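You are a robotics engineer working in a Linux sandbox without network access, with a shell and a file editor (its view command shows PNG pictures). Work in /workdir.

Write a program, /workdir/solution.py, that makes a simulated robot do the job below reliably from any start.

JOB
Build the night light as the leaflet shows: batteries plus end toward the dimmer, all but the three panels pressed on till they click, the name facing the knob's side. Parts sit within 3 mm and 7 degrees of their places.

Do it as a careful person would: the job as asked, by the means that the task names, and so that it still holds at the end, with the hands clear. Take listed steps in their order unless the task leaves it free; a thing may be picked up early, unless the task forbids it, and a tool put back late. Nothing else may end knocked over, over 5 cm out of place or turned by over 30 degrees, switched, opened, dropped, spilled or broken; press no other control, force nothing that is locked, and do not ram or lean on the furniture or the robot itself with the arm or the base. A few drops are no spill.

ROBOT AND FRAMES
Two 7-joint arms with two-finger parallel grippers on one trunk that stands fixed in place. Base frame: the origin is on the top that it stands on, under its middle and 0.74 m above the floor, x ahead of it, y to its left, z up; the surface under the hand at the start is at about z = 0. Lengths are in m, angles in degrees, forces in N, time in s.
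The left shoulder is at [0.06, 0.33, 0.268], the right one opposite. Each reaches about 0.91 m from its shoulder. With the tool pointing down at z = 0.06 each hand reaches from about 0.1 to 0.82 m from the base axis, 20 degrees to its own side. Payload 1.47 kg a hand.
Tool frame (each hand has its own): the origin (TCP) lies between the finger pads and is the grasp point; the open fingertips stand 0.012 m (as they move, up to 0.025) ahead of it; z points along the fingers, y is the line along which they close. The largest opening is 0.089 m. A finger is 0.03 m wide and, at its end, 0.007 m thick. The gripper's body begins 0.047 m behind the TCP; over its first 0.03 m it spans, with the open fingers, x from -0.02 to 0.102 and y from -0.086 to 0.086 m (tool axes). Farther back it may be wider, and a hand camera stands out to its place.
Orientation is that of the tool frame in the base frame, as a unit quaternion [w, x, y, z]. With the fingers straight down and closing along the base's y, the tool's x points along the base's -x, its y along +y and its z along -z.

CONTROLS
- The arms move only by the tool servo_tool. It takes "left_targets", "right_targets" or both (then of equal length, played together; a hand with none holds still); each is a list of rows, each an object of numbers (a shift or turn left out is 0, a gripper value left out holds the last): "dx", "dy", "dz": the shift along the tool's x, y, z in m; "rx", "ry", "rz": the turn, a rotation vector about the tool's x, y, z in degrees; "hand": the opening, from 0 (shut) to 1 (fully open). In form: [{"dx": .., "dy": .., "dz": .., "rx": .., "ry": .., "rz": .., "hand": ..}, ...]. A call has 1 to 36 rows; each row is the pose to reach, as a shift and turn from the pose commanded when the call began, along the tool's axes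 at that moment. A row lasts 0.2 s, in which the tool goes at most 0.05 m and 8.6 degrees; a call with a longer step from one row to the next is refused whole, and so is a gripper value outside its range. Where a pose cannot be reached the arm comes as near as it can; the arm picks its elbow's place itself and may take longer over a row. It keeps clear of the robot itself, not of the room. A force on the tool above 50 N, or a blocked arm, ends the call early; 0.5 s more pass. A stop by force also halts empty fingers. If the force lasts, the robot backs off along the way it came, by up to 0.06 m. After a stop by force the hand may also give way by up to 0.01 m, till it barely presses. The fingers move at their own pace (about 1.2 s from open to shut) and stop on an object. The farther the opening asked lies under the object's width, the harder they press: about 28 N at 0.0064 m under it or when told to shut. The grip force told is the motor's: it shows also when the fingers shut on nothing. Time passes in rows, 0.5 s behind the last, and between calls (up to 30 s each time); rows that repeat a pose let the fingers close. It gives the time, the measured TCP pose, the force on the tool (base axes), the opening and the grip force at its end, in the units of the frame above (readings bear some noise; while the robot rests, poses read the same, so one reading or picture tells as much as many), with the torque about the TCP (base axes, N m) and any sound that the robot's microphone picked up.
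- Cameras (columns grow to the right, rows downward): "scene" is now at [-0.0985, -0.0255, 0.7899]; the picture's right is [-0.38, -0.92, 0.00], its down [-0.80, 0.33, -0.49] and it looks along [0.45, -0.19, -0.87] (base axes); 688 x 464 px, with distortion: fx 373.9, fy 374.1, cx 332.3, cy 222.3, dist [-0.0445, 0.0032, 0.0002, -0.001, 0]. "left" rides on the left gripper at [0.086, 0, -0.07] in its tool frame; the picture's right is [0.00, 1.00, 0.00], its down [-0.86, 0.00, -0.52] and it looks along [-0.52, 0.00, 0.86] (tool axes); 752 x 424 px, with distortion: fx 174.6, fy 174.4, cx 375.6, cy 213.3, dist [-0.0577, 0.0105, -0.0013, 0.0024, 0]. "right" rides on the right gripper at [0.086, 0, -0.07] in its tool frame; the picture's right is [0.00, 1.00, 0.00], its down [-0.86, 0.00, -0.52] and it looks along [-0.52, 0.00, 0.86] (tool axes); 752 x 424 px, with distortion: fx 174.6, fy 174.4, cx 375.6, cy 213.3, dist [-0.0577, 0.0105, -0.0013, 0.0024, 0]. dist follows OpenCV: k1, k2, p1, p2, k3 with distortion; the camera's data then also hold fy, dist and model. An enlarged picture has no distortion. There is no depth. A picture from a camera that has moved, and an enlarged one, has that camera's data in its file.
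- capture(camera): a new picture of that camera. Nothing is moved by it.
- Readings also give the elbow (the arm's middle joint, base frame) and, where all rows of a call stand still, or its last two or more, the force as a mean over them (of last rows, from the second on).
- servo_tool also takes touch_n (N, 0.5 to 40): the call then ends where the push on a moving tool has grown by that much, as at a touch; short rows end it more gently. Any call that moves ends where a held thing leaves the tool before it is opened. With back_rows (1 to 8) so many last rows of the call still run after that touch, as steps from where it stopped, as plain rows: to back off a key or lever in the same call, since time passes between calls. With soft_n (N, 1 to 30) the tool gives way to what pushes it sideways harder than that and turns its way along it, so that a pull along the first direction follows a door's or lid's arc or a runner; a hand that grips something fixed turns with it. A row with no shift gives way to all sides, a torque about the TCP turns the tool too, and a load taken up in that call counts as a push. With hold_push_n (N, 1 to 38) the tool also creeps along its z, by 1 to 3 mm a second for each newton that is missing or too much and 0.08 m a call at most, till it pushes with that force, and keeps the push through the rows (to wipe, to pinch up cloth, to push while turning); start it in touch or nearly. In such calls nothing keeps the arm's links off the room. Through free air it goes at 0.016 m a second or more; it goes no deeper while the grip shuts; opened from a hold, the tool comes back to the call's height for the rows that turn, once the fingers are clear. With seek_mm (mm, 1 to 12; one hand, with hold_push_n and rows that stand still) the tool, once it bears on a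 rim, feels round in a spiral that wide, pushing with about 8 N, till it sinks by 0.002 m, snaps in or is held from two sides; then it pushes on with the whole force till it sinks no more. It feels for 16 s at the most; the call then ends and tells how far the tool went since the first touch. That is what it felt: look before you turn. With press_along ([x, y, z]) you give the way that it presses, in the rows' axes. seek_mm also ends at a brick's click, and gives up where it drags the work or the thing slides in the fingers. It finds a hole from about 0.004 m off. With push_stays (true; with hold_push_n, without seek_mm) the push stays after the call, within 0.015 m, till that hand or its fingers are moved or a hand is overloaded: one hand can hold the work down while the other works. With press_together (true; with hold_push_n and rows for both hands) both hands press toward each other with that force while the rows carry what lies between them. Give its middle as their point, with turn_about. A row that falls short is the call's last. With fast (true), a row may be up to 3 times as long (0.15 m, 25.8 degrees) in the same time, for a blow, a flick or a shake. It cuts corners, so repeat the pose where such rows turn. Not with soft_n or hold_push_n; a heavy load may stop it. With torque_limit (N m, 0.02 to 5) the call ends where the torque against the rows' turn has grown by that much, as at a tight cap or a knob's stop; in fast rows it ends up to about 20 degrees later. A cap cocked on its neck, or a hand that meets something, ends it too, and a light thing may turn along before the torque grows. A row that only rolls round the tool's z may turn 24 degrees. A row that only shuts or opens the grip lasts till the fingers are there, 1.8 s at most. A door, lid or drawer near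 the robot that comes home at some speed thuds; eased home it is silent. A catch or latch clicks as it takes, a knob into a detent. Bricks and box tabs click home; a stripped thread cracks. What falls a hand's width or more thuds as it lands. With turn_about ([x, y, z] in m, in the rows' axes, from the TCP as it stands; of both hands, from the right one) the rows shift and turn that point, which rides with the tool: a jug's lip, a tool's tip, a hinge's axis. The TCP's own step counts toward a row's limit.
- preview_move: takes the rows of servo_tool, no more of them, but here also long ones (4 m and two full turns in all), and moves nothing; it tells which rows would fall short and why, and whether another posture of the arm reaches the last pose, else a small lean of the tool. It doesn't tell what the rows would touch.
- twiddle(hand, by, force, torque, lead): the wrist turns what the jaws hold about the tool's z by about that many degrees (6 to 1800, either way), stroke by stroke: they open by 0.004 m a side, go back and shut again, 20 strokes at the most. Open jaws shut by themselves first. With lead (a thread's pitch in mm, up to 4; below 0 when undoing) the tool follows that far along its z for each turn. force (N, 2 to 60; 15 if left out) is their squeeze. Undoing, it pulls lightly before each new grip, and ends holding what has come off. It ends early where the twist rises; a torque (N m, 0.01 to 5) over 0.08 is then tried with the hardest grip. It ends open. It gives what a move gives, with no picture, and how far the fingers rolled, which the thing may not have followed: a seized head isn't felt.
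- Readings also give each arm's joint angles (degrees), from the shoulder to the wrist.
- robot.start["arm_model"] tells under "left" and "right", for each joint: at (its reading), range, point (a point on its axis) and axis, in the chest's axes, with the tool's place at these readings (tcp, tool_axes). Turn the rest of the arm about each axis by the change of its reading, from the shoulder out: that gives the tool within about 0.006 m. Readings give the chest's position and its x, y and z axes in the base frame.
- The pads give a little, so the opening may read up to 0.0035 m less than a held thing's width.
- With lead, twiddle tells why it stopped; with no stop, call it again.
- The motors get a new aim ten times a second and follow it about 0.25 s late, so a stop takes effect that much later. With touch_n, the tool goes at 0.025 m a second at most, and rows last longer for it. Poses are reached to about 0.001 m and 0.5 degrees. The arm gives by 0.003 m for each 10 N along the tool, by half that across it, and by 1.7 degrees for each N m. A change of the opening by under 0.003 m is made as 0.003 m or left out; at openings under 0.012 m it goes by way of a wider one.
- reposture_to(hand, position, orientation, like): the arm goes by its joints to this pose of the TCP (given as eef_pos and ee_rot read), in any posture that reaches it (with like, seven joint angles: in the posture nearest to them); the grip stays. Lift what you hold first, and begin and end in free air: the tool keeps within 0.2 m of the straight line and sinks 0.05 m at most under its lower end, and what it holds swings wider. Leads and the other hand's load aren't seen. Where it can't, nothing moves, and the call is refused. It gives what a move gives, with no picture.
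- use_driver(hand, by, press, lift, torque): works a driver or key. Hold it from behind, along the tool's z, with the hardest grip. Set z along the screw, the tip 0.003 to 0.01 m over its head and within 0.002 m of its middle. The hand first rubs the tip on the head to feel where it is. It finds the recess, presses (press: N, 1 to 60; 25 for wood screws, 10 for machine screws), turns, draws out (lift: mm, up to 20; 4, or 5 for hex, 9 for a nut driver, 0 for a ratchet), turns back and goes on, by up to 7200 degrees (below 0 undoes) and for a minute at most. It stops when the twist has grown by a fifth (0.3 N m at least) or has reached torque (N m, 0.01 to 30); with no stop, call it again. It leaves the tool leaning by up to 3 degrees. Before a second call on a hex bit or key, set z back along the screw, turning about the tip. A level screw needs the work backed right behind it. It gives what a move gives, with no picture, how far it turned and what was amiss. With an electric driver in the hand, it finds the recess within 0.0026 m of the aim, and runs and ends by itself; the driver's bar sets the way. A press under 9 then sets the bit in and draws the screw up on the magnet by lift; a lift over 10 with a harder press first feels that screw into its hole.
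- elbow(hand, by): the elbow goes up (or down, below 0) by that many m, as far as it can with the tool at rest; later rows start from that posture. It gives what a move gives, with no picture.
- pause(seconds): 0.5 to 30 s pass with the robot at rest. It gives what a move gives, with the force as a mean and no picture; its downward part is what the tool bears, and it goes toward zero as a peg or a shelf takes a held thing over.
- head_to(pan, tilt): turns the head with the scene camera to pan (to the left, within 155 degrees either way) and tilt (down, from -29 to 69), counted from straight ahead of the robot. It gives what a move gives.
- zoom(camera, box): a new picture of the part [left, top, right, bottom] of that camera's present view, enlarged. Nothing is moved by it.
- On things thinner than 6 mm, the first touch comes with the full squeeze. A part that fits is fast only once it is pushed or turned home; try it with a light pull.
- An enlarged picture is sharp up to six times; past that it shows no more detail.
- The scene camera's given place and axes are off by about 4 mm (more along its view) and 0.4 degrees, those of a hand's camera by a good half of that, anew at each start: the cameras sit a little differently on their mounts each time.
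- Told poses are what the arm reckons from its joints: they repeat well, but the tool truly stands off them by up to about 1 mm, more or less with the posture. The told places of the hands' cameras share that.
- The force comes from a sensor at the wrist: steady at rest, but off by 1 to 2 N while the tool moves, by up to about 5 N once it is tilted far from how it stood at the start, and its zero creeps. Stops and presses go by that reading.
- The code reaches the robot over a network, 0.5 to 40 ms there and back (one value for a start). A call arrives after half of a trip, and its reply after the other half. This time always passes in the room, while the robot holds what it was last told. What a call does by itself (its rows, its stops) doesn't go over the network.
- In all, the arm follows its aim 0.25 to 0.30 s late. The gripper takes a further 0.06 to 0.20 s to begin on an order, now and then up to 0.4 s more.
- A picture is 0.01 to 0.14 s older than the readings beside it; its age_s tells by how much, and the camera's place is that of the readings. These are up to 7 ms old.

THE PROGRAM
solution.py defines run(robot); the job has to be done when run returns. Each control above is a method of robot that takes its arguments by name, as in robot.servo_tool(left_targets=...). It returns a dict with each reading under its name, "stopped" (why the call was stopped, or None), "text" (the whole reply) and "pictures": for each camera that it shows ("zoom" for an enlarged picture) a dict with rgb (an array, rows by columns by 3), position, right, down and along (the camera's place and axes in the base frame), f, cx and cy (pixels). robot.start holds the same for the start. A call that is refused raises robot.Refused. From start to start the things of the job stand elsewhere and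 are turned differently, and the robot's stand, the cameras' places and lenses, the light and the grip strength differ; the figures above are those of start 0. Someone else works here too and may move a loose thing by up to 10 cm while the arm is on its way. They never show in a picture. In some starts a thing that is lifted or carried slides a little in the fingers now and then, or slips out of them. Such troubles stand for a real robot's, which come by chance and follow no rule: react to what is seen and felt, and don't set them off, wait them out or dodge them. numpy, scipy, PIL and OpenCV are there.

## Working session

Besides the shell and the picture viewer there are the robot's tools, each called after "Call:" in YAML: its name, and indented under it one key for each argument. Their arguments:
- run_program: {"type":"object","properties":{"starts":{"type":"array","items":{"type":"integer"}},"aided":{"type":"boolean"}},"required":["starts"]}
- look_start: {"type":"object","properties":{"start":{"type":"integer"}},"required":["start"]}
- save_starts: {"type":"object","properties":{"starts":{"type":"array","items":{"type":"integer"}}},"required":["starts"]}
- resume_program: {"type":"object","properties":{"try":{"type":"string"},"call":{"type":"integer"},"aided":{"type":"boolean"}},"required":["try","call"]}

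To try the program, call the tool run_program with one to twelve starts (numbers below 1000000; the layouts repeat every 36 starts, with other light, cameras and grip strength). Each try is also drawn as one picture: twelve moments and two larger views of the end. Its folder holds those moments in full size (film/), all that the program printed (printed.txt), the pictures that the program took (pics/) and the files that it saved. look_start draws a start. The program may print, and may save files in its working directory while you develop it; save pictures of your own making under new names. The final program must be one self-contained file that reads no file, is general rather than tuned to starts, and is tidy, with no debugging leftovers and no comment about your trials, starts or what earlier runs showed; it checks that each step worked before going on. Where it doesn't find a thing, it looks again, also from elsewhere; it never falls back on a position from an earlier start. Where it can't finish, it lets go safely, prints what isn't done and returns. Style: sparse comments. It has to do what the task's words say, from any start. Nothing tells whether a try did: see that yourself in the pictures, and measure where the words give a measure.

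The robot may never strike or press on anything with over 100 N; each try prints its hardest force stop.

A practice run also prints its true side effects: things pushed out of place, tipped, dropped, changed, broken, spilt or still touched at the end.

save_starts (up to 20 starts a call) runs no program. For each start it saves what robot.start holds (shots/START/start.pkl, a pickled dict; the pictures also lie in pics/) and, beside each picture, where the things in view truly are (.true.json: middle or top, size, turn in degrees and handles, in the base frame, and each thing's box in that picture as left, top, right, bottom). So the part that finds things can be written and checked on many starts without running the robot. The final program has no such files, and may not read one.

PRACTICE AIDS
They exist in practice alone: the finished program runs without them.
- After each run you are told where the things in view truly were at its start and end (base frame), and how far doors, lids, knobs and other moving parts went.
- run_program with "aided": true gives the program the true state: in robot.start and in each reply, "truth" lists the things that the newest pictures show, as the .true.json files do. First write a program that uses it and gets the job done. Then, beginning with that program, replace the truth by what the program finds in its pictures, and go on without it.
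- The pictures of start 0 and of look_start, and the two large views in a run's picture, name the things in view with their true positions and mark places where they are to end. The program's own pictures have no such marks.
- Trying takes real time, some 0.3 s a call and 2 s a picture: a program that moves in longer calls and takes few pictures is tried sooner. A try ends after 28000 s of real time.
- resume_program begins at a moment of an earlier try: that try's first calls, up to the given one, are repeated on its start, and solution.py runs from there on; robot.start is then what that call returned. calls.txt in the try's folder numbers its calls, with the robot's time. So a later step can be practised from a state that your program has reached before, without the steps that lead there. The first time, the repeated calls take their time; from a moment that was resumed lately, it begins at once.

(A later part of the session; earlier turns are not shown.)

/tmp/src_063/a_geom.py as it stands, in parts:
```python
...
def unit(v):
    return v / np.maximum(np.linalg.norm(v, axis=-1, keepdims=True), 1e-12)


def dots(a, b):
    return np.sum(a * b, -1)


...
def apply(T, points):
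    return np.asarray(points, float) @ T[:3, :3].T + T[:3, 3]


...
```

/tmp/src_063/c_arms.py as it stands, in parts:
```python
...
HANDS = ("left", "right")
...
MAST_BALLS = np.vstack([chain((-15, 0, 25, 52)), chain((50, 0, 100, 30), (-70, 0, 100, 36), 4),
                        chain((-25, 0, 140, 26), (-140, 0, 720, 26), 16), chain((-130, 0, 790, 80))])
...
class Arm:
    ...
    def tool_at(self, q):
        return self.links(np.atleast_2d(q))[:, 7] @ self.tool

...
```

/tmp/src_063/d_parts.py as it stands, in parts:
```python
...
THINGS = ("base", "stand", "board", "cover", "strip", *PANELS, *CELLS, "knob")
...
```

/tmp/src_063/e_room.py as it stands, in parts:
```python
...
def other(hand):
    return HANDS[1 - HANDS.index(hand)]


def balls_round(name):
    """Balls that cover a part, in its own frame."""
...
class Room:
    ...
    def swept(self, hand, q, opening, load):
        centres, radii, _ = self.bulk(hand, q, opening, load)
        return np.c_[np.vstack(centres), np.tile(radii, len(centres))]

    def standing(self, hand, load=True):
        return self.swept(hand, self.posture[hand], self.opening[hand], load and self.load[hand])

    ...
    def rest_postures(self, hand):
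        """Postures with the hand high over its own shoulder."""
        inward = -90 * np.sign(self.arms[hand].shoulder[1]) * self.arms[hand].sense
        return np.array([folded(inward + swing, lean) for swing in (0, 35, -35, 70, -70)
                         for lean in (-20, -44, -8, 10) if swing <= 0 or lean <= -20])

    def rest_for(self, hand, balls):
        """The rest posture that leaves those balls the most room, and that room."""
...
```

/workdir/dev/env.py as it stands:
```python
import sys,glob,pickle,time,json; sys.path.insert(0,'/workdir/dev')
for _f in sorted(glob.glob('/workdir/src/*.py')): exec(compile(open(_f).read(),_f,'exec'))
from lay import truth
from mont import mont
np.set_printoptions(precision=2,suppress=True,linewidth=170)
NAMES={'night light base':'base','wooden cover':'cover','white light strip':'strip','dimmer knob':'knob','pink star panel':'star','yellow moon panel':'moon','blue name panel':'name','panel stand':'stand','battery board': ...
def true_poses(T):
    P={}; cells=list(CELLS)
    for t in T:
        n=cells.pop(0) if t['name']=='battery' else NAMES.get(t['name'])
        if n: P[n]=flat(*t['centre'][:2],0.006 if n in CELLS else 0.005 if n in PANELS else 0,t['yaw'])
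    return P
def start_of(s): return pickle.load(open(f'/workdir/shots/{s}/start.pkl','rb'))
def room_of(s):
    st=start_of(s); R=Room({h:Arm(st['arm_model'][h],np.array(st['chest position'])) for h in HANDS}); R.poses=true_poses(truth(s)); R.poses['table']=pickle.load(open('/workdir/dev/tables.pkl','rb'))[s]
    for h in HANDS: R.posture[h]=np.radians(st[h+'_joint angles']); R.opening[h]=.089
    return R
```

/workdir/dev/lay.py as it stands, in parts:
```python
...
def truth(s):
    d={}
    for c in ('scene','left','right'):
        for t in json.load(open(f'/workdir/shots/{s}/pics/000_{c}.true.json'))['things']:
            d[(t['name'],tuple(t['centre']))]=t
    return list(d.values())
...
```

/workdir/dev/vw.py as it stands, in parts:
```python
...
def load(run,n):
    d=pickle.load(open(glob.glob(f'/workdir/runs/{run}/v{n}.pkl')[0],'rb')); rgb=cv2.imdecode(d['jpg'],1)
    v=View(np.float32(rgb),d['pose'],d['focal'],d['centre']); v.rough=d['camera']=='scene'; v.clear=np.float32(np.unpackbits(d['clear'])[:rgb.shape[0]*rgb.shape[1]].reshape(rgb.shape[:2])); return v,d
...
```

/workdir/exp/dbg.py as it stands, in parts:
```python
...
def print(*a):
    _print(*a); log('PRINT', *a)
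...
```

View /workdir/pics/m.png

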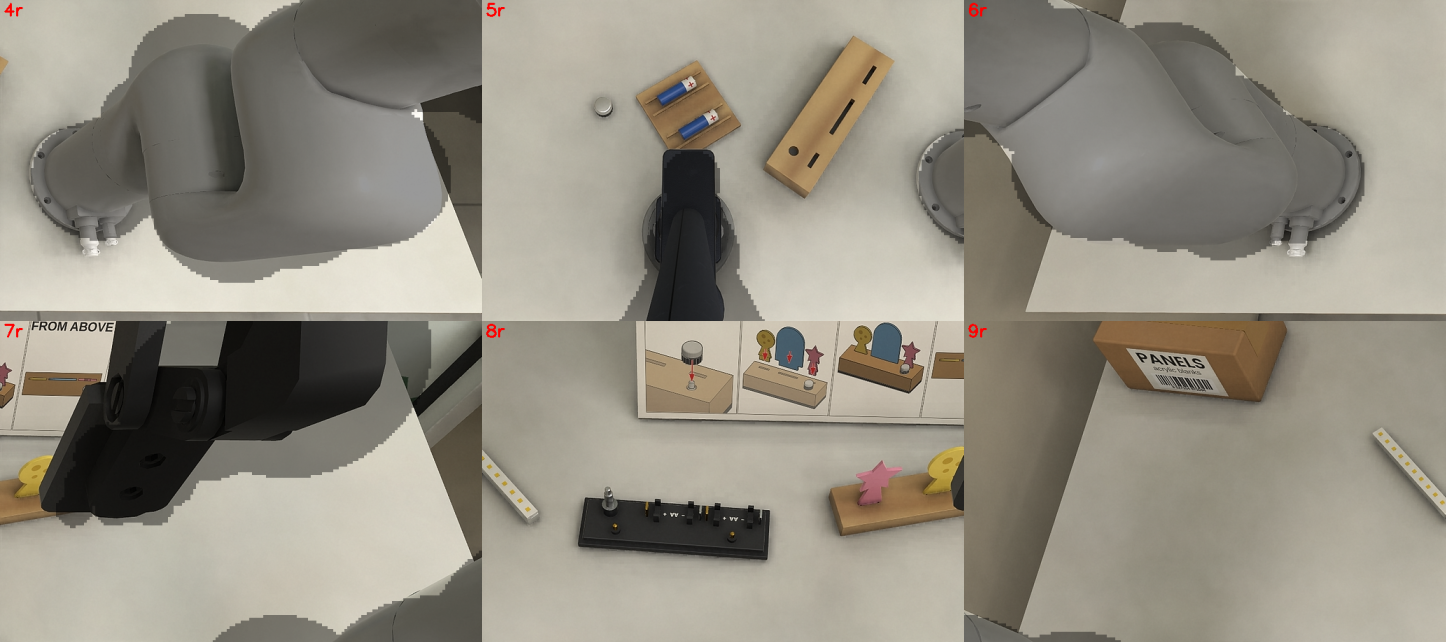

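```bash
cd /workdir; cat src/b_solids.py
```

```text
# ---------------------------------------------------------------- shapes

COLOURS = {
    "table": (185, 185, 185), "black": (55, 55, 55), "brass": (190, 145, 45),
    "steel": (170, 170, 170), "metal": (190, 190, 190), "print": (205, 205, 205), "wood": (178, 142, 96),
    "hole": (60, 48, 34), "white": (220, 220, 220), "led": (220, 180, 65),
    "cell": (45, 80, 168), "pink": (190, 110, 135), "yellow": (178, 157, 50),
    "sky": (100, 152, 200), "skip": (0, 0, 0),
}
# Hue in degrees, how far it may stray, and the least saturation.
HUES = {"wood": (30, 11, 0.3), "led": (45, 11, 0.33), "yellow": (52, 8, 0.45), "pink": (342, 18, 0.25),
        "sky": (204, 9, 0.3), "cell": (221, 10, 0.5)}
KINDS = list(COLOURS)
KIND = {name: i for i, name in enumerate(KINDS)}
DARK_KINDS = ("black", "hole")


def contrast_table():
    """The RGB weights that best tell each kind from each other kind; zero where none do."""
    table = np.zeros((len(KINDS), len(KINDS), 3))
    for a, b in itertools.permutations(KINDS, 2):
        step = np.subtract(COLOURS[a], COLOURS[b], dtype=float)
        dark = (a in DARK_KINDS) + (b in DARK_KINDS)
        if dark == 0:
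            step -= 0.9 * step.mean()
        if dark < 2 and "skip" not in (a, b) and np.linalg.norm(step) > 30:
            table[KIND[a], KIND[b]] = unit(step)
    table[KIND["metal"], [KIND["table"], KIND["metal"]]] = unit(np.ones(3))
    return table


CONTRAST = contrast_table()


class Solid:
    """A convex prism, given in mm by its anticlockwise outline and its two heights."""

    def __init__(self, kind, outline, z0, z1, place=np.eye(4), pitch=2.5, edges=True):
        self.kind = KIND[kind]
        outline = np.asarray(outline, float) * MM
        count = len(outline)
        low = apply(place, np.c_[outline, np.full(count, z0 * MM)])
        high = apply(place, np.c_[outline, np.full(count, z1 * MM)])
        up = place[:3, 2]
        sides = unit(np.cross(np.roll(low, -1, 0) - low, up))
        self.corners = np.vstack([low, high])
        self.normals = np.vstack([sides, -up, up])
        self.offsets = np.r_[np.sum(sides * low, 1), -up @ low[0], up @ high[0]]
        samples = [np.zeros((0, 12))]
        for i in range(count if edges else 0):
            j = (i + 1) % count
            for a, b, n1, n2 in ((low[i], low[j], sides[i], -up), (high[i], high[j], sides[i], up),
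                                 (low[i], high[i], sides[i], sides[i - 1])):
                length = np.linalg.norm(b - a)
                if length > 0.6 * MM:
                    n = max(1, int(length / (pitch * MM) + 0.37))
                    points = a + np.outer((np.arange(n) + 0.5) / n, b - a)
                    samples.append(np.c_[points, np.tile(np.r_[unit(b - a), n1, n2], (n, 1))])
        self.samples = np.vstack(samples)

    def depth(self, eye, rays):
        slope = rays @ self.normals.T
        t = (self.offsets - self.normals @ eye) / np.where(np.abs(slope) < 1e-12, 1e-12, slope)
        enter = np.where(slope < 0, t, -np.inf).max(1)
        leave = np.where(slope < 0, np.inf, t).min(1)
        return np.where((enter < leave) & (enter > 0), enter, np.inf)

    def moved(self, pose, edges=True):
        solid, spin = copy.copy(self), pose[:3, :3].T
        solid.corners, solid.normals = apply(pose, self.corners), self.normals @ spin
        solid.offsets = self.offsets + solid.normals @ pose[:3, 3]
        samples = self.samples[:None if edges else 0]
        solid.samples = (samples.reshape(-1, 4, 3) @ spin).reshape(-1, 12) + np.r_[pose[:3, 3], np.zeros(9)]
        return solid


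def rectangle(x0, x1, y0, y1):
    return [(x0, y0), (x1, y0), (x1, y1), (x0, y1)]


def circle(x, y, radius, count=24, start=0.0, sweep=360.0):
    angles = np.radians(start + np.linspace(0, sweep, count, endpoint=sweep < 360))
    return np.c_[x + radius * np.cos(angles), y + radius * np.sin(angles)]


def block(kind, x, y, length, width, z0, z1, **options):
    outline = rectangle(x - length / 2, x + length / 2, y - width / 2, y + width / 2)
    return Solid(kind, outline, z0, z1, **options)


def post(kind, x, y, radius, z0, z1, count=24, **options):
    return Solid(kind, circle(x, y, radius, count), z0, z1, **options)


def first_hit(eye, rays, groups):
    """Kind and depth of what each ray meets first; groups hold (solids, pose)."""
    depth = np.full(len(rays), np.inf)
    kind = np.full(len(rays), KIND["table"])
    for solids, pose in groups:
        local_eye, local_rays = apply(inv(pose), eye), rays @ pose[:3, :3]
        for solid in solids:
            d = solid.depth(local_eye, local_rays)
            nearer = d < depth
            depth[nearer], kind[nearer] = d[nearer], solid.kind
    return kind, depth


# ---------------------------------------------------------------- fitting shapes to pictures

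class View:
    """An undistorted picture with its camera's pose (x right, y down, z ahead)."""

    def __init__(self, rgb, pose, focal, centre):
        self.rgb, self.pose, self.focal, self.centre = rgb, pose, focal, np.asarray(centre, float)
        self.smooth = cv2.GaussianBlur(rgb, (0, 0), 0.7)
        self.clear, self.rough = np.ones(rgb.shape[:2], np.float32), False

    @property
    def eye(self):
        return self.pose[:3, 3]

    def pixels(self, points):
        local = (np.asarray(points) - self.eye) @ self.pose[:3, :3]
        return self.centre + self.focal * local[..., :2] / np.maximum(local[..., 2:], 1e-4)

    def rays(self, pixels):
        xy = (np.asarray(pixels, float) - self.centre) / self.focal
        return unit(np.concatenate([xy, np.ones_like(xy[..., :1])], -1) @ self.pose[:3, :3].T)

    @staticmethod
    def sample(pixels, image):
        u, v = np.atleast_2d(*np.moveaxis(np.clip(pixels, -9, 9999).astype(np.float32), -1, 0))
        return cv2.remap(image, u, v, cv2.INTER_LINEAR).reshape(pixels.shape[:-1] + image.shape[2:])

    def shows(self, pixels):
        return self.sample(pixels, self.clear) > 0.99

    def hide_balls(self, balls):
        height, width = self.clear.shape
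        rays = self.rays(np.moveaxis(np.mgrid[2:width:4, 2:height:4], 0, -1))
        to = balls[:, :3] - self.eye
        tangent = np.sqrt(np.maximum(dots(to, to) - balls[:, 3] ** 2, 1e-6))
        free = np.all(rays @ to.T < tangent, -1).T.astype(np.float32)
        self.clear *= cv2.resize(free, (width, height), interpolation=cv2.INTER_NEAREST)

    def hide_solids(self, solids, pose):
        for solid in solids:
            pixels = np.clip(self.pixels(apply(pose, solid.corners)), -2e4, 2e4)
            cv2.fillConvexPoly(self.clear, cv2.convexHull(pixels.round().astype(np.int32)), 0)

    def colours_at(self, points):
        pixels = self.pixels(points)
        return self.sample(pixels, self.smooth)[self.shows(pixels)]

    def likeness(self):
        """How much each pixel looks like each coloured kind, taking the brighter dull pixels for grey."""
        usable = self.smooth[::4, ::4][self.clear[::4, ::4] > 0]
        dull = usable[(usable.min(1) > 0.73 * usable.max(1)) & (usable.min(1) > 80)]
        grey = np.median(dull[dull.sum(1) >= np.median(dull.sum(1))], 0) if len(dull) > 200 else 170.0
        hue, colour, light = cv2.split(cv2.cvtColor(np.float32(self.smooth / grey), cv2.COLOR_RGB2HSV))
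        greyish = ramp(colour, 0.55, 0.35)
        maps = {"black": ramp(light, 0.6, 0.4) * greyish, "jet": ramp(light, 0.38, 0.28) * greyish}
        for kind, (middle, half, least) in HUES.items():
            maps[kind] = ramp(np.abs(wrap(hue - middle)), half + 5, half) * ramp(colour, least - 0.1, least)
            maps[kind] *= ramp(light, 0.12, 0.22)
        maps["metal"] = self.pale_bars(np.float32((colour < 0.22) & (light > 0.5)))
        return maps

    def pale_bars(self, pale):
        """Where pale pixels are not the table: they have sharp edges, or are narrow."""
        light = np.log(self.smooth.sum(2) + 60)
        fine = np.abs(cv2.GaussianBlur(light, (0, 0), 0.8) - cv2.GaussianBlur(light, (0, 0), 2))
        edges = ramp(fine - 2.5 * np.median(fine), 0.002, 0.01) * cv2.erode(pale, np.ones((9, 9)))
        wide = cv2.morphologyEx(pale, cv2.MORPH_OPEN, cv2.getStructuringElement(cv2.MORPH_ELLIPSE, (41, 41)))
        return pale * np.maximum(ramp(cv2.GaussianBlur(edges, (0, 0), 5), 0.05, 0.3), 1 - wide)


def outline_in(view, solids, pose, others=()):
    """The points of the solids' outlines that this view should show as edges."""
    samples = np.vstack([s.samples for s in solids])
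    own = np.repeat([s.kind for s in solids], [len(s.samples) for s in solids])
    sight, points = samples[:, :3] - apply(inv(pose), view.eye), apply(pose, samples[:, :3])
    faces = np.sum([dots(sight, samples[:, 6:9]) < 0, dots(sight, samples[:, 9:]) < 0], 0)
    # Bare metal shows its creases too, but not the edges that lie in its shadow.
    keep = np.where(own == KIND["metal"], (faces > 0) & (points[:, 2] > 2.5 * MM), faces == 1)
    keep &= view.shows(view.pixels(points))
    if not keep.any():
        return None
    samples, own, sight, points = samples[keep], own[keep], sight[keep], points[keep]
    out = unit(np.cross(samples[:, 3:6], sight))
    out *= np.sign(np.sum(out * (samples[:, 6:9] + samples[:, 9:]), 1))[:, None]
    out = out @ pose[:3, :3].T
    offsets = np.array([-0.25, 0.25, -0.6, 1.2])[:, None, None] * MM
    rays = unit(points + offsets * out - view.eye).reshape(-1, 3)
    kind, depth = (a.reshape(4, -1) for a in first_hit(view.eye, rays, [(solids, pose), *others]))
    weights = CONTRAST[own, kind[1]]
    keep = (kind[0] == own) & (kind[2] == own) & (kind[1] == kind[3]) & weights.any(1)
    keep &= depth[1] > np.linalg.norm(sight, axis=1) - 1.5 * MM
    either = (own == KIND["metal"]) & np.isin(kind[1], (KIND["table"], KIND["metal"]))
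    return dict(point=samples[keep, :3], tangent=samples[keep, 3:6], out=out[keep],
                weights=weights[keep], either=either[keep]) if keep.any() else None


def find_edges(view, outline, pose, reach):
    """Adds to an outline the planes through the eye in which its edges were found."""
    points = apply(pose, outline["point"])
    tangent = outline["tangent"] @ pose[:3, :3].T
    at = view.pixels(points)
    along = unit(view.pixels(points + MM * tangent) - at)
    across = along[:, ::-1] * (1, -1)
    scale = np.sum((view.pixels(points + MM * outline["out"]) - at) * across, 1) / MM
    across, scale = across * np.sign(scale)[:, None], np.abs(scale)
    span = np.maximum(reach * scale, 2.0)
    stride = max(0.5, np.median(span) / 24)
    half = max(2, int(round(min(0.5 * MM * np.median(scale), 2.0) / stride)))
    count = int(min(span.max(), 2 * np.median(span)) / stride) + half + 1
    steps = np.arange(-count, count + 1) * stride
    line = at[:, None] + steps[:, None] * across[:, None]
    side = np.clip(0.5 * MM * scale, 0.5, 2.5)[:, None, None] * along[:, None]
    profile = sum(view.sample(line + k * side, view.smooth) for k in (-1, 0, 1)) / 3
    signal = np.einsum("nkc,nc->nk", profile, outline["weights"])
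    kernel = np.r_[np.ones(half), 0, -np.ones(half)][None] / half
    response = cv2.filter2D(signal, -1, kernel, borderType=cv2.BORDER_REPLICATE)
    response = np.where(outline["either"][:, None], np.abs(response), response)
    peak = (response >= np.roll(response, 1, 1)) & (response > np.roll(response, -1, 1))
    peak &= (np.abs(steps) <= span[:, None]) & (cv2.erode(np.uint8(view.shows(line)), np.ones((1, 2 * half + 1))) > 0)
    peak[:, :half] = peak[:, -half:] = False
    merit = np.minimum(response, 40) + 0.15 * response
    merit = np.where(peak, merit * (1 - 0.5 * (steps / span[:, None]) ** 2), -1)
    rows, best = np.arange(len(at)), np.clip(merit.argmax(1), 1, len(steps) - 2)
    before, top, after = (response[rows, best + k] for k in (-1, 0, 1))
    shift = 0.5 * (before - after) / np.minimum(before - 2 * top + after, -1e-6)
    found = at + (steps[best] + np.clip(shift, -1, 1) * stride)[:, None] * across
    plane = unit(np.cross(view.rays(found), view.rays(found + along))) @ view.pose[:3, :3]
    seen = (merit[rows, best] > 0) & (top > 5 + 5 * outline["either"])
    return dict(outline, plane=plane, seen=seen, grain=np.maximum(0.12 * MM, 0.35 / scale))


def edge_errors(edges, pose_in_camera):
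    """Misses of the edges in m, and how they change with the thing's pose."""
    local = edges["plane"] @ pose_in_camera[:3, :3]
    return dots(edges["plane"], apply(pose_in_camera, edges["point"])), np.c_[local, np.cross(edges["point"], local)]


def robust_weights(edges, error, width):
    width = np.maximum(width, 4 * edges["grain"])
    return edges["seen"] * np.clip(1 - (error / width) ** 2, 0, 1) ** 2 / (3 * edges["grain"]) ** 2


def spread(mm, degrees):
    return np.r_[np.multiply(mm, MM), np.radians(degrees)]


class Fit(namedtuple("Fit", "pose count total")):
    """A pose, with how many of the edge points that should show were found in their places."""

    @property
    def score(self):
        return self.count / max(self.total, 1)


def fit_pose(views, solids, guess, freedom, reaches=(5, 3, 1.5, 0.8), others=()):
    """Moves the solids from guess, as far as freedom lets them, onto the views' edges."""
    pose, stiffness = guess, np.diag(1 / freedom ** 2)
    for reach in np.multiply(reaches, MM):
        found = []
        for view in views:
            outline = outline_in(view, solids, pose, others)
            if outline:
                found.append((view, find_edges(view, outline, pose, reach)))
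        if not found:
            return Fit(pose, 0, 0)
        for width in reach * np.array([1.5, 1.0, 0.7, 0.5, 0.5]):
            H, g = stiffness.copy(), stiffness @ untwist(inv(guess) @ pose)
            for view, edges in found:
                error, J = edge_errors(edges, inv(view.pose) @ pose)
                weighted = J.T * robust_weights(edges, error, width)
                H, g = H + weighted @ J, g + weighted @ error
            pose = pose @ twist(-np.linalg.solve(H, g))
    good = np.concatenate([edges["seen"] & (np.abs(edge_errors(edges, inv(view.pose) @ pose)[0])
                                            < np.maximum(0.45 * MM, 2.5 * edges["grain"])) for view, edges in found])
    return Fit(pose, int(good.sum()), len(good))
```

```bash
cd /workdir/dev; OMP_NUM_THREADS=1 PYTHONPATH=.:$PYTHONPATH python3 vw.py 065_start534 3 0.65 10r 11r 12r 13r 14r 15r 16r 17r
```

```text
(no output)
```

View /workdir/pics/m.png

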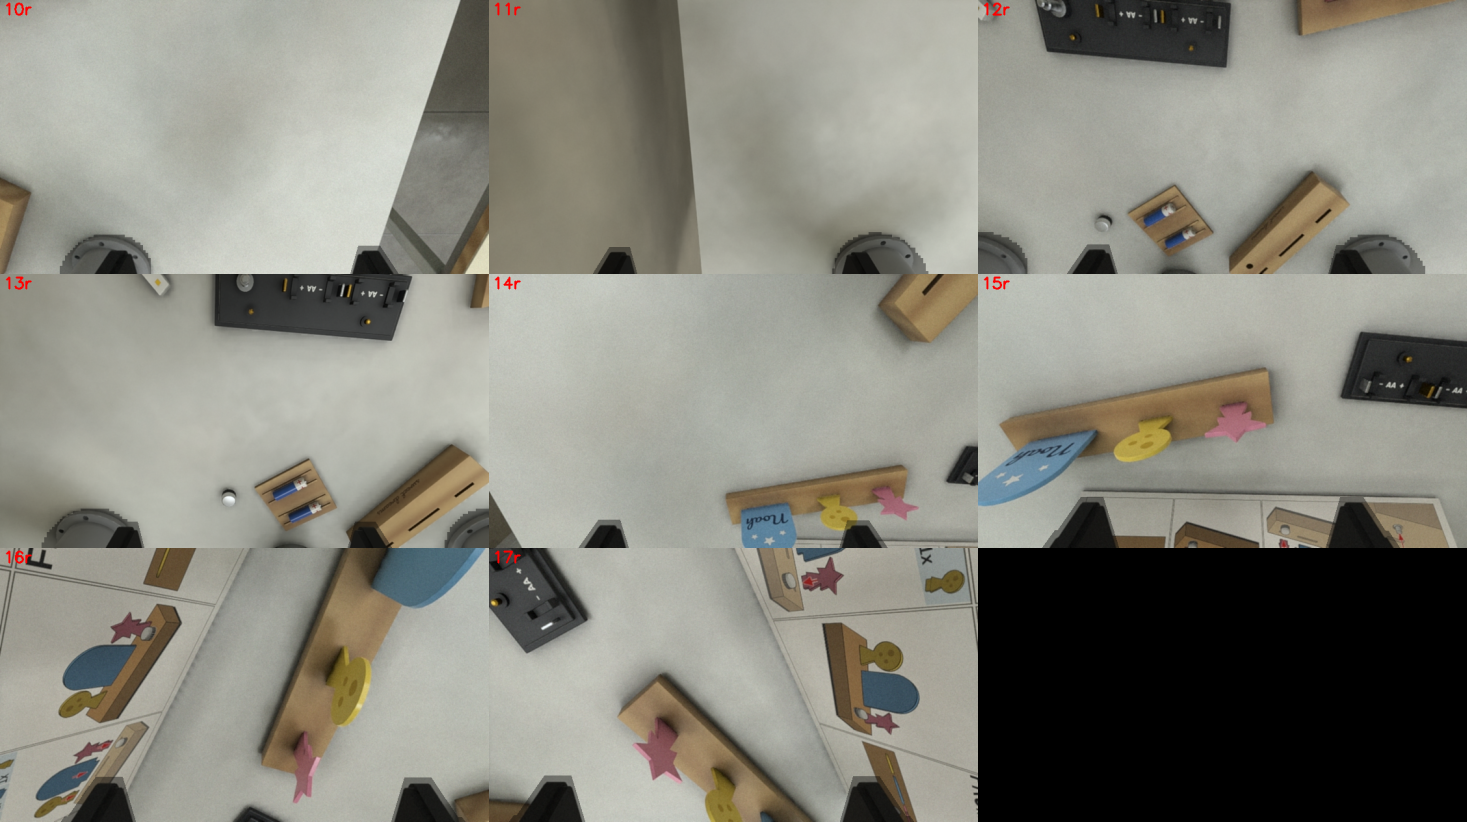

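```bash
cd /workdir; cat src/e_room.py
```

```text
# ---------------------------------------------------------------- planning free ways

LEAST_ROOM, ENOUGH_ROOM, TRAVEL_HEIGHT = 0.004, 0.02, 0.13
# A battery is carried low, since one that falls from high rolls far.
CELL_HEIGHT = 0.07
# The robot itself refuses to come closer than this to its other arm and to the same arm.
ARMS_APART, LINKS_APART = 0.018, 0.01
Column = namedtuple("Column", "merit hand posture opening balls")


def other(hand):
    return HANDS[1 - HANDS.index(hand)]


def balls_round(name):
    """Balls that cover a part, in its own frame."""
    pose, half = BULK[name][0]
    cell = max(2 * half.min(), 0.012)
    counts = np.ceil(2 * half / cell - 0.1).astype(int)
    grid = itertools.product(*[((np.arange(n) + 0.5) / n * 2 - 1) * h for n, h in zip(counts, half)])
    centres = apply(pose, list(grid))
    return np.c_[centres, np.full(len(centres), 0.85 * np.linalg.norm(half / counts))]


def ball_gaps(centres, radii, other_centres, other_radii):
    """For each posture, the least gap between two sets of balls."""
    squares = dots(centres, centres)[..., None] + dots(other_centres, other_centres)[..., None, :]
    squares = squares - 2 * centres @ np.swapaxes(other_centres, -1, -2)
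    return (np.sqrt(np.maximum(squares, 0)) - radii[:, None] - other_radii).min((1, 2))


def box_gaps(centres, radii, boxes):
    gaps = np.full(len(centres), 1.0)
    for pose, half in boxes:
        out = np.abs(apply(inv(pose), centres)) - half
        distance = np.linalg.norm(np.maximum(out, 0), axis=-1) + np.minimum(out.max(-1), 0)
        gaps = np.minimum(gaps, (distance - radii).min(1))
    return gaps


def folded(heading, lean):
    return np.radians((heading, lean, 0, 45 - lean / 2, 0, 135 - lean / 2, 0))


def awkwardness(q):
    degrees = np.degrees(np.abs(q))
    near_limits = (12 * np.maximum(degrees[:, 6] - 156, 0) + 12 * np.maximum(degrees[:, 3] - 170, 0)
                   + 6 * np.maximum(-np.degrees(q[:, 1]) - 60, 0))
    return (degrees[:, 2] + 2 * degrees[:, 4] + near_limits + 100 * (q[:, 5] < 0.1)) / 100


class Room:
    """What stands where, as far as it is known, and how clear of it an arm can move."""

    def __init__(self, arms):
        self.arms = arms
        self.poses, self.posture, self.opening = {}, {}, {}
        self.built, self.done = ["base"], []
        self.load = dict.fromkeys(HANDS)
        self.barred = {hand: [] for hand in HANDS}
        self.random = np.random.default_rng(0)

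    @property
    def anchor(self):
        """The part by which the night light is seen."""
        return "cover" if "cover" in self.built else "base"

    def seat(self, name):
        return self.poses["base"] @ SEATS[name]

    def is_seated(self, name, pose):
        """Whether a part in that pose is about where it, or its like, belongs."""
        if name in CELLS and abs(pose[:3, 0] @ self.poses["base"][:3, 1]) > 0.3:
            return False
        return any(gap_between(pose, self.seat(like))[0] < 0.012 for like in ORDER if SOLIDS[like] is SOLIDS[name])

    def lies_over(self, pose, name):
        return name in self.poses and np.all(np.abs(apply(inv(self.poses[name]), pose[:3, 3])[:2]) < BULK[name][0][1][:2])

    def is_covered(self):
        """Whether the cover lies loose on the base and hides it."""
        return self.anchor == "base" and "cover" in self.poses and self.lies_over(self.poses["cover"], "base")

    def is_cornered(self, pose):
        """Whether that place is behind a wall or among what stands in the table's far corners."""
        table = [(self.poses["table"] @ place, half) for place, half in BULK["table"]]
        return box_gaps(pose[None, None, :3, 3], 0.0, table)[0] <= 0

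    def carries_cell(self, hand):
        return bool(self.load[hand]) and self.load[hand][0] in CELLS

    def riders(self, name):
        """What moves along with a thing: the rest of the night light, or a holder and all in it."""
        if name == self.anchor:
            return [rider for rider in self.built if rider != name]
        holder = name in self.poses and holder_of(name, self.poses[name])
        return [rider for rider, pose in self.poses.items()
                if holder and rider != name and holder in (rider, holder_of(rider, pose))]

    def note(self, name, pose):
        if name == self.anchor:
            self.poses.update({rider: pose @ inv(SEATS[name]) @ SEATS[rider] for rider in self.riders(name)})
        elif self.riders(name) and holder_of(name, pose) and gap_between(pose, self.poses[name])[1] < 30:
            move = pose @ inv(self.poses[name])
            self.poses.update({rider: move @ self.poses[rider] for rider in self.riders(name)})
        self.poses[name] = pose

    @contextlib.contextmanager
    def without(self, name):
        known = self.poses
        self.poses = {rest: pose for rest, pose in known.items() if rest != name}
        try:
            yield
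        finally:
            self.poses = known

    def boxes(self, ignore=()):
        return [(pose @ piece[0], piece[1]) for name, pose in self.poses.items() for piece in BULK[name]
                if name not in ignore or piece is SHAFT]

    def travel_height(self, point):
        """How high a hand and its load have to be to get away from over point."""
        tops = [corners_of(name, pose)[:, 2].max() + 0.02 for name, pose in self.poses.items()
                if name in ORDER and np.linalg.norm((middle_of(name, pose) - point)[:2]) < 0.12]
        return max([TRAVEL_HEIGHT, *tops])

    def climb(self, name, pose):
        """How far a part has to be raised from there to travel."""
        with self.without(name):
            return max(self.travel_height(middle_of(name, pose)) - corners_of(name, pose)[:, 2].min(), 0.04)

    @staticmethod
    def hand_bulk(opening, load):
        balls = [hand_balls(opening), finger_balls(opening)]
        if load:
            part = balls_round(load[0])
            balls.append(np.c_[apply(load[1], part[:, :3]), part[:, 3]])
        return np.vstack(balls)

    def bulk(self, hand, q, opening, load):
        """The centres for each posture, the radii and the link of all balls of an arm; 8 is the fingers and load."""
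        arm, balls = self.arms[hand], self.hand_bulk(opening, load)
        tool = arm.tool_at(q)
        carried = balls[:, :3] @ np.swapaxes(tool[:, :3, :3], 1, 2) + tool[:, None, :3, 3]
        link = np.where(np.arange(len(balls)) < len(hand_balls(opening)), 7, 8)
        return (np.concatenate([arm.balls(q), carried], 1), np.r_[arm.ball_radius, balls[:, 3]],
                np.r_[arm.ball_link, link])

    def swept(self, hand, q, opening, load):
        centres, radii, _ = self.bulk(hand, q, opening, load)
        return np.c_[np.vstack(centres), np.tile(radii, len(centres))]

    def standing(self, hand, load=True):
        return self.swept(hand, self.posture[hand], self.opening[hand], load and self.load[hand])

    def clearance(self, hand, q, opening, load=None, touching=None, alone=False, floor=0.0):
        """The least gap for each posture. With touching, the fingers may meet the table and those things."""
        centres, radii, link = self.bulk(hand, q, opening, load)
        robot = np.vstack([MAST_BALLS, self.standing(other(hand))[:3 if alone else None] + (0, 0, 0, ARMS_APART)])
        body, tips = (link > 1) & (link < 8), link == 8
        gaps = [ball_gaps(centres[:, link > 0], radii[link > 0], robot[:, :3], robot[:, 3]),
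                box_gaps(centres[:, body], radii[body], self.boxes()),
                box_gaps(centres[:, tips], radii[tips], self.boxes(touching or ())) + (0.0055 if touching else 0),
                (centres[..., 2] - radii)[:, body if touching else link > 1].min(1) - floor]
        for far, near in ((link >= 5, link <= 2), (link >= 7, link <= 4), (link == 4, link <= 1)):
            gaps.append(ball_gaps(centres[:, far], radii[far], centres[:, near], radii[near]) - LINKS_APART)
        return np.min(gaps, 0)

    def apart(self, hand, a, b):
        """The farthest that any part of the arm lies from its like in another posture."""
        centres = self.bulk(hand, np.array([a, b]), self.opening[hand], None)[0]
        return np.linalg.norm(centres[0] - centres[1], axis=1).max()

    def unbar(self):
        self.barred = {hand: [] for hand in HANDS}

    def is_barred(self, hand, q):
        return any(np.abs(q - barred).max() < 0.2 for barred in self.barred[hand])

    def easy_postures(self, hand, tool):
        q = self.arms[hand].postures(tool)
        cost = awkwardness(q)
        order = np.argsort(cost)
        order = order[cost[order] < 2.2]
        return q[np.r_[order[:2], order[2::3]][:9]]

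    def posture_near(self, hand, tool, q):
        found = self.arms[hand].postures(tool, q[6] + np.radians(np.r_[-12:-2, -2:2:0.2, 2:13]))
        steps = found - q
        # With the upper arm upright, its first and third joints may make up for each other.
        steps[:, 2] += steps[:, 0]
        steps[:, 0] *= min(0.25 + 2 * abs(q[1]), 1)
        costs = np.abs(steps) @ (0.5, 1, 0.3, 1, 1, 1, 2)
        return found[costs.argmin()] if len(found) and np.abs(steps[costs.argmin()]).max() < 1.0 else None

    def rest_postures(self, hand):
        """Postures with the hand high over its own shoulder."""
        inward = -90 * np.sign(self.arms[hand].shoulder[1]) * self.arms[hand].sense
        return np.array([folded(inward + swing, lean) for swing in (0, 35, -35, 70, -70)
                         for lean in (-20, -44, -8, 10) if swing <= 0 or lean <= -20])

    def rest_for(self, hand, balls):
        """The rest posture that leaves those balls the most room, and that room."""
        q = self.rest_postures(hand)
        centres, radii, _ = self.bulk(hand, q, self.opening[hand], self.load[hand])
        gaps = np.minimum(ball_gaps(centres, radii, balls[:, :3], balls[:, 3] + ARMS_APART),
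                          self.clearance(hand, q, self.opening[hand], self.load[hand], alone=True))
        gaps -= [0.02 * self.is_barred(hand, posture) for posture in q]
        best = np.argmax(np.minimum(gaps, 0.04) - 0.002 * np.abs(q - self.posture[hand]) @ JOINT_REACH)
        return q[best], gaps[best]

    def column(self, hand, tool, height, opening, load=None, touching=None):
        """The best way to come straight down to tool from that much higher, or None."""
        q = self.easy_postures(hand, tool)
        if not len(q):
            return None
        gaps = self.clearance(hand, q, opening, None, touching, alone=True)
        merits = np.minimum(gaps, ENOUGH_ROOM) - 0.004 * awkwardness(q) - 0.0005 * np.abs(q - self.posture[hand]) @ JOINT_REACH
        for i in np.argsort(-merits)[:3]:
            line = [q[i]]
            for share in (0.5, 1.0) if height else ():
                line.append(None if line[-1] is None else self.posture_near(hand, raised(tool, share * height), line[-1]))
            if gaps[i] < LEAST_ROOM or line[-1] is None or self.is_barred(hand, line[-1]):
                continue
            line = np.array(line)
            balls = self.swept(hand, line, opening, load)
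            gap = min(self.rest_for(other(hand), balls)[1], *self.clearance(hand, line[-1], opening, load, alone=True),
                      *self.clearance(hand, line, opening, None, touching, alone=True))
            if gap >= LEAST_ROOM:
                return Column(merits[i] - max(min(gaps[i], ENOUGH_ROOM) - gap, 0), hand, line[-1], opening, balls)
        return None

    def straight(self, hand, *tools):
        """The least gap on straight lines from where the tool is through tools."""
        line, here = [self.posture[hand]], self.arms[hand].tool_at(self.posture[hand])[0]
        for start, end in zip((here, *tools), tools):
            for share in (1 / 3, 2 / 3, 1):
                line.append(self.posture_near(hand, start @ twist(share * untwist(inv(start) @ end)), line[-1]))
                if line[-1] is None:
                    return -1.0
        return self.clearance(hand, np.array(line[1:]), self.opening[hand], self.load[hand]).min()

    def gap_at(self, hand, tool):
        """The least gap, but for the load, with the tool at a pose nearby."""
        q = self.posture_near(hand, tool, self.posture[hand])
        return -1.0 if q is None else self.clearance(hand, q[None], self.opening[hand], touching=self.built)[0]

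    def gaps_aloft(self, hand, q):
        height = CELL_HEIGHT if self.carries_cell(hand) else TRAVEL_HEIGHT
        return self.clearance(hand, q, self.opening[hand], self.load[hand], floor=height - 0.045)

    def way(self, hand, goal):
        """Postures to pass on the way to goal, or None."""
        start, gaps = self.posture[hand], functools.partial(self.gaps_aloft, hand)
        ends = gaps(np.array([start, goal]))
        for margin in (0.03, 0.015, 0.005) if ends[1] > 0 else ():
            def free(a, b):
                q = np.linspace(a, b, int(np.abs(b - a) @ JOINT_REACH / 0.025) + 2)
                slack = [gap - 0.002 + 0.12 * np.abs(q - end) @ JOINT_REACH for end, gap in zip((start, goal), ends)]
                return np.all(gaps(q) >= np.minimum(margin, np.minimum(*slack)))

            if free(start, goal):
                return [goal]
            for extra in (0, 40, 70):
                found = self.search(self.waypoints(hand, start, goal, extra, margin), free)
                if found:
                    return found
        return None

    def waypoints(self, hand, start, goal, extra, margin):
        """Start and goal, raised and folded postures over them, and so many random ones."""
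        nodes = [start, goal]
        for q in (start, goal):
            tool = self.arms[hand].tool_at(q)[0]
            lifted = [self.posture_near(hand, raised(tool, height), q) for height in (0.05, 0.12, 0.22)]
            heading = np.clip(np.degrees(q[0] + q[2]), -165, 165)
            nodes += [posture for posture in lifted if posture is not None] + [folded(heading, -20), folded(heading, 0)]
        q = self.random.uniform(np.minimum(start, goal) - 0.5, np.maximum(start, goal) + 0.5, (160, 7))
        q[:, 1], q[:, 3] = self.random.uniform((-0.9, 0.8), (0.8, 2.8), (160, 2)).T
        q[:, 2], q[:, 4], q[:, 5], q[:, 6] = 0, 0, np.pi - q[:, 1] - q[:, 3], np.clip(q[:, 6], -2.8, 2.8)
        q[::2] = start + self.random.uniform(0, 1, (80, 1)) * (goal - start) + self.random.normal(0, 0.35, (80, 7))
        low, high = self.arms[hand].range.T
        q = np.vstack([self.rest_postures(hand)[:1], q[np.all((q > low + 0.1) & (q < high - 0.1), 1)]])
        return np.vstack([nodes, q[self.gaps_aloft(hand, q) > margin + 0.005][:extra + 1]])

    @staticmethod
    def search(nodes, free):
        """The shortest free way from the first node to the second; its legs are checked as they are needed."""
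        lengths, checked = np.abs(nodes[:, None] - nodes) @ JOINT_REACH + 0.1, set()
        for _ in range(120):
            before = shortest_path(lengths, indices=0, return_predecessors=True)[1]
            if before[1] < 0:
                break
            route = [1]
            while route[0]:
                route.insert(0, before[route[0]])
            for a, b in zip(route, route[1:]):
                if (a, b) not in checked and not free(nodes[a], nodes[b]):
                    lengths[a, b] = lengths[b, a] = 0
                    break
                checked.add((a, b))
            else:
                return list(nodes[route[1:]])
        return None
```

```bash
cd /workdir/dev; cat > t_hide.py <<'EOF'
from vw import *
v,d=load('065_start534',5); eye=v.eye; print('eye',eye, {h:np.degrees(q).round() for h,q in d['posture'].items()})
def hidden(balls,pts):
    rays=unit(pts-eye); to=balls[:,:3]-eye
    return np.any(rays@to.T>np.sqrt(np.maximum(dots(to,to)-balls[:,3]**2,1e-6)),1)
R=room_of(0)
allpts=[]
for s in range(36):
    P=true_poses(truth(s))
    allpts+= [apply(P[n],balls_round(n)[:,:3]) [np.linspace(0,len(balls_round(n))-1,20).astype(int)] for n in THINGS]
allpts=np.array(allpts)
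for h in HANDS:
    for q in R.rest_postures(h):
        hid=hidden(R.swept(h,q,.089,None),allpts.reshape(-1,3)).reshape(len(allpts),-1).mean(1)
        print(h,np.degrees(q).round(), R.arms[h].tool_at(q)[0][:3,3], f'hidden {hid.mean():.3f} things>30%: {(hid>.3).sum()}')
for s in range(36):
    R=room_of(s); P=R.poses; R.poses={k:P[k] for k in ('table','leaflet')}
    out=[]
    for h in HANDS:
        q=R.rest_for(h,R.standing(other(h)))[0]; R.posture[h]=q; out.append(np.degrees(q[:2]).round())
    balls=np.vstack([R.standing(h) for h in HANDS]+[MAST_BALLS[:-2]])
    hid={n:hidden(balls,apply(P[n],balls_round(n)[:,:3])).mean().round(2) for n in THINGS}
    print(s,out,{n:float(x) for n,x in hid.items() if x>.15})
EOF
OMP_NUM_THREADS=1 PYTHONPATH=.:$PYTHONPATH python3 t_hide.py
```

```text
eye [-0.1   0.    0.78] {'left': array([ 49.,  -8.,   4.,  49.,   1., 139.,  -1.]), 'right': array([ 85.,  -8.,   4.,  49.,   1., 139.,  -1.])}Traceback (most recent call last):
  File "/workdir/dev/t_hide.py", line 10, in <module>
    allpts+= [apply(P[n],balls_round(n)[:,:3]) [np.linspace(0,len(balls_round(n))-1,20).astype(int)] for n in THINGS]
                    ~^^^
KeyError: 'board'
```

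```bash
cd /workdir/dev; sed -i 's/for n in THINGS\]/for n in THINGS if n in P]/; s/for n in THINGS}/for n in THINGS if n in P}/' t_hide.py; OMP_NUM_THREADS=1 PYTHONPATH=.:$PYTHONPATH python3 t_hide.py
```

```text
eye [-0.1   0.    0.78] {'left': array([ 49.,  -8.,   4.,  49.,   1., 139.,  -1.]), 'right': array([ 85.,  -8.,   4.,  49.,   1., 139.,  -1.])}
left [ 90. -20.   0.  55.   0. 145.   0.] [0.06 0.17 0.64] hidden 0.002 things>30%: 1
left [ 90. -44.   0.  67.   0. 157.   0.] [0.06 0.36 0.61] hidden 0.002 things>30%: 1
left [ 90.  -8.   0.  49.   0. 139.   0.] [0.06 0.08 0.63] hidden 0.003 things>30%: 1
left [ 90.  10.   0.  40.   0. 130.   0.] [ 0.06 -0.06  0.58] hidden 0.235 things>30%: 107
left [125. -20.   0.  55.   0. 145.   0.] [-0.03  0.2   0.64] hidden 0.003 things>30%: 1
left [125. -44.   0.  67.   0. 157.   0.] [0.08 0.35 0.61] hidden 0.003 things>30%: 1
left [ 55. -20.   0.  55.   0. 145.   0.] [0.15 0.2  0.64] hidden 0.002 things>30%: 1
left [ 55. -44.   0.  67.   0. 157.   0.] [0.04 0.35 0.61] hidden 0.002 things>30%: 1
left [ 55.  -8.   0.  49.   0. 139.   0.] [0.21 0.12 0.63] hidden 0.002 things>30%: 1
left [ 55.  10.   0.  40.   0. 130.   0.] [0.28 0.01 0.58] hidden 0.002 things>30%: 1
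left [160. -20.   0.  55.   0. 145.   0.] [-0.09  0.28  0.64] hidden 0.005 things>30%: 2
left [160. -44.   0.  67.   0. 157.   0.] [0.09 0.34 0.61] hidden 0.005 things>30%: 2
left [ 20. -20.   0.  55.   0. 145.   0.] [0.21 0.28 0.64] hidden 0.001 things>30%: 1
left [ 20. -44.   0.  67.   0. 157.   0.] [0.03 0.34 0.61] hidden 0.001 things>30%: 1
left [ 20.  -8.   0.  49.   0. 139.   0.] [0.3  0.24 0.63] hidden 0.001 things>30%: 1
left [ 20.  10.   0.  40.   0. 130.   0.] [0.43 0.2  0.58] hidden 0.004 things>30%: 1
right [ 90. -20.   0.  55.   0. 145.   0.] [ 0.06 -0.17  0.64] hidden 0.023 things>30%: 11
right [ 90. -44.   0.  67.   0. 157.   0.] [ 0.06 -0.36  0.61] hidden 0.023 things>30%: 11
right [ 90.  -8.   0.  49.   0. 139.   0.] [ 0.06 -0.08  0.63] hidden 0.091 things>30%: 42
right [ 90.  10.   0.  40.   0. 130.   0.] [0.06 0.06 0.58] hidden 0.071 things>30%: 32
right [125. -20.   0.  55.   0. 145.   0.] [-0.03 -0.2   0.64] hidden 0.026 things>30%: 12
right [125. -44.   0.  67.   0. 157.   0.] [ 0.08 -0.35  0.61] hidden 0.026 things>30%: 12
right [ 55. -20.   0.  55.   0. 145.   0.] [ 0.15 -0.2   0.64] hidden 0.019 things>30%: 10
right [ 55. -44.   0.  67.   0. 157.   0.] [ 0.04 -0.35  0.61] hidden 0.019 things>30%: 10
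right [ 55.  -8.   0.  49.   0. 139.   0.] [ 0.21 -0.12  0.63] hidden 0.019 things>30%: 10
right [ 55.  10.   0.  40.   0. 130.   0.] [ 0.28 -0.01  0.58] hidden 0.034 things>30%: 18
right [160. -20.   0.  55.   0. 145.   0.] [-0.09 -0.28  0.64] hidden 0.024 things>30%: 13
right [160. -44.   0.  67.   0. 157.   0.] [ 0.09 -0.34  0.61] hidden 0.028 things>30%: 15
right [ 20. -20.   0.  55.   0. 145.   0.] [ 0.21 -0.28  0.64] hidden 0.016 things>30%: 9
right [ 20. -44.   0.  67.   0. 157.   0.] [ 0.03 -0.34  0.61] hidden 0.016 things>30%: 9
right [ 20.  -8.   0.  49.   0. 139.   0.] [ 0.3  -0.24  0.63] hidden 0.017 things>30%: 10
right [ 20.  10.   0.  40.   0. 130.   0.] [ 0.43 -0.2   0.58] hidden 0.030 things>30%: 14
0 [array([55., -8.]), array([20., -8.])] {'cover': 0.33}
1 [array([55., 10.]), array([20., -8.])] {'cover': 0.83}
2 [array([20., 10.]), array([20., -8.])] {}
3 [array([55., -8.]), array([20., -8.])] {}
4 [array([55., 10.]), array([20., -8.])] {}
5 [array([55., -8.]), array([90., -8.])] {'name': 0.58}
6 [array([55., -8.]), array([20., -8.])] {'cover': 0.17}
7 [array([20., 10.]), array([20., -8.])] {'cover': 0.75}
8 [array([55., -8.]), array([90., -8.])] {'stand': 0.48, 'moon': 1.0, 'name': 0.85}
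9 [array([55., -8.]), array([90., -8.])] {}
10 [array([55., 10.]), array([20., -8.])] {'cover': 1.0}
11 [array([20., 10.]), array([20., -8.])] {'cover': 0.58}
12 [array([20., 10.]), array([55., -8.])] {}
13 [array([55., 10.]), array([20., -8.])] {}
14 [array([55., -8.]), array([20., -8.])] {}
15 [array([55., -8.]), array([90., -8.])] {'stand': 0.35, 'star': 1.0, 'moon': 0.75, 'name': 0.23}
16 [array([55., -8.]), array([90., -8.])] {'name': 0.27}
17 [array([20., -8.]), array([20., 10.])] {'cover': 0.5}
18 [array([55., -8.]), array([90., -8.])] {}
19 [array([20., -8.]), array([20., 10.])] {'strip': 0.5}
20 [array([20., 10.]), array([20., -8.])] {'cover': 0.33}
21 [array([20., 10.]), array([20., -8.])] {'cover': 0.17}
22 [array([55., -8.]), array([90., -8.])] {'cover': 0.5, 'name': 0.85}
23 [array([20., -8.]), array([20., -8.])] {}
24 [array([20., 10.]), array([20., -8.])] {'cover': 0.42}
25 [array([20., -8.]), array([20., 10.])] {}
26 [array([55., -8.]), array([20., 10.])] {}
27 [array([20., 10.]), array([20., -8.])] {'knob': 0.25}
28 [array([20., 10.]), array([20., -8.])] {}
29 [array([20., -8.]), array([20., -8.])] {'cover': 1.0}
30 [array([55., -8.]), array([55., -8.])] {}
31 [array([20., -8.]), array([90., -8.])] {}
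32 [array([55., -8.]), array([20., -8.])] {}
33 [array([55., -8.]), array([55., -8.])] {}
34 [array([55., -8.]), array([90., -8.])] {'name': 0.5}
35 [array([20., 10.]), array([90., -8.])] {}
```

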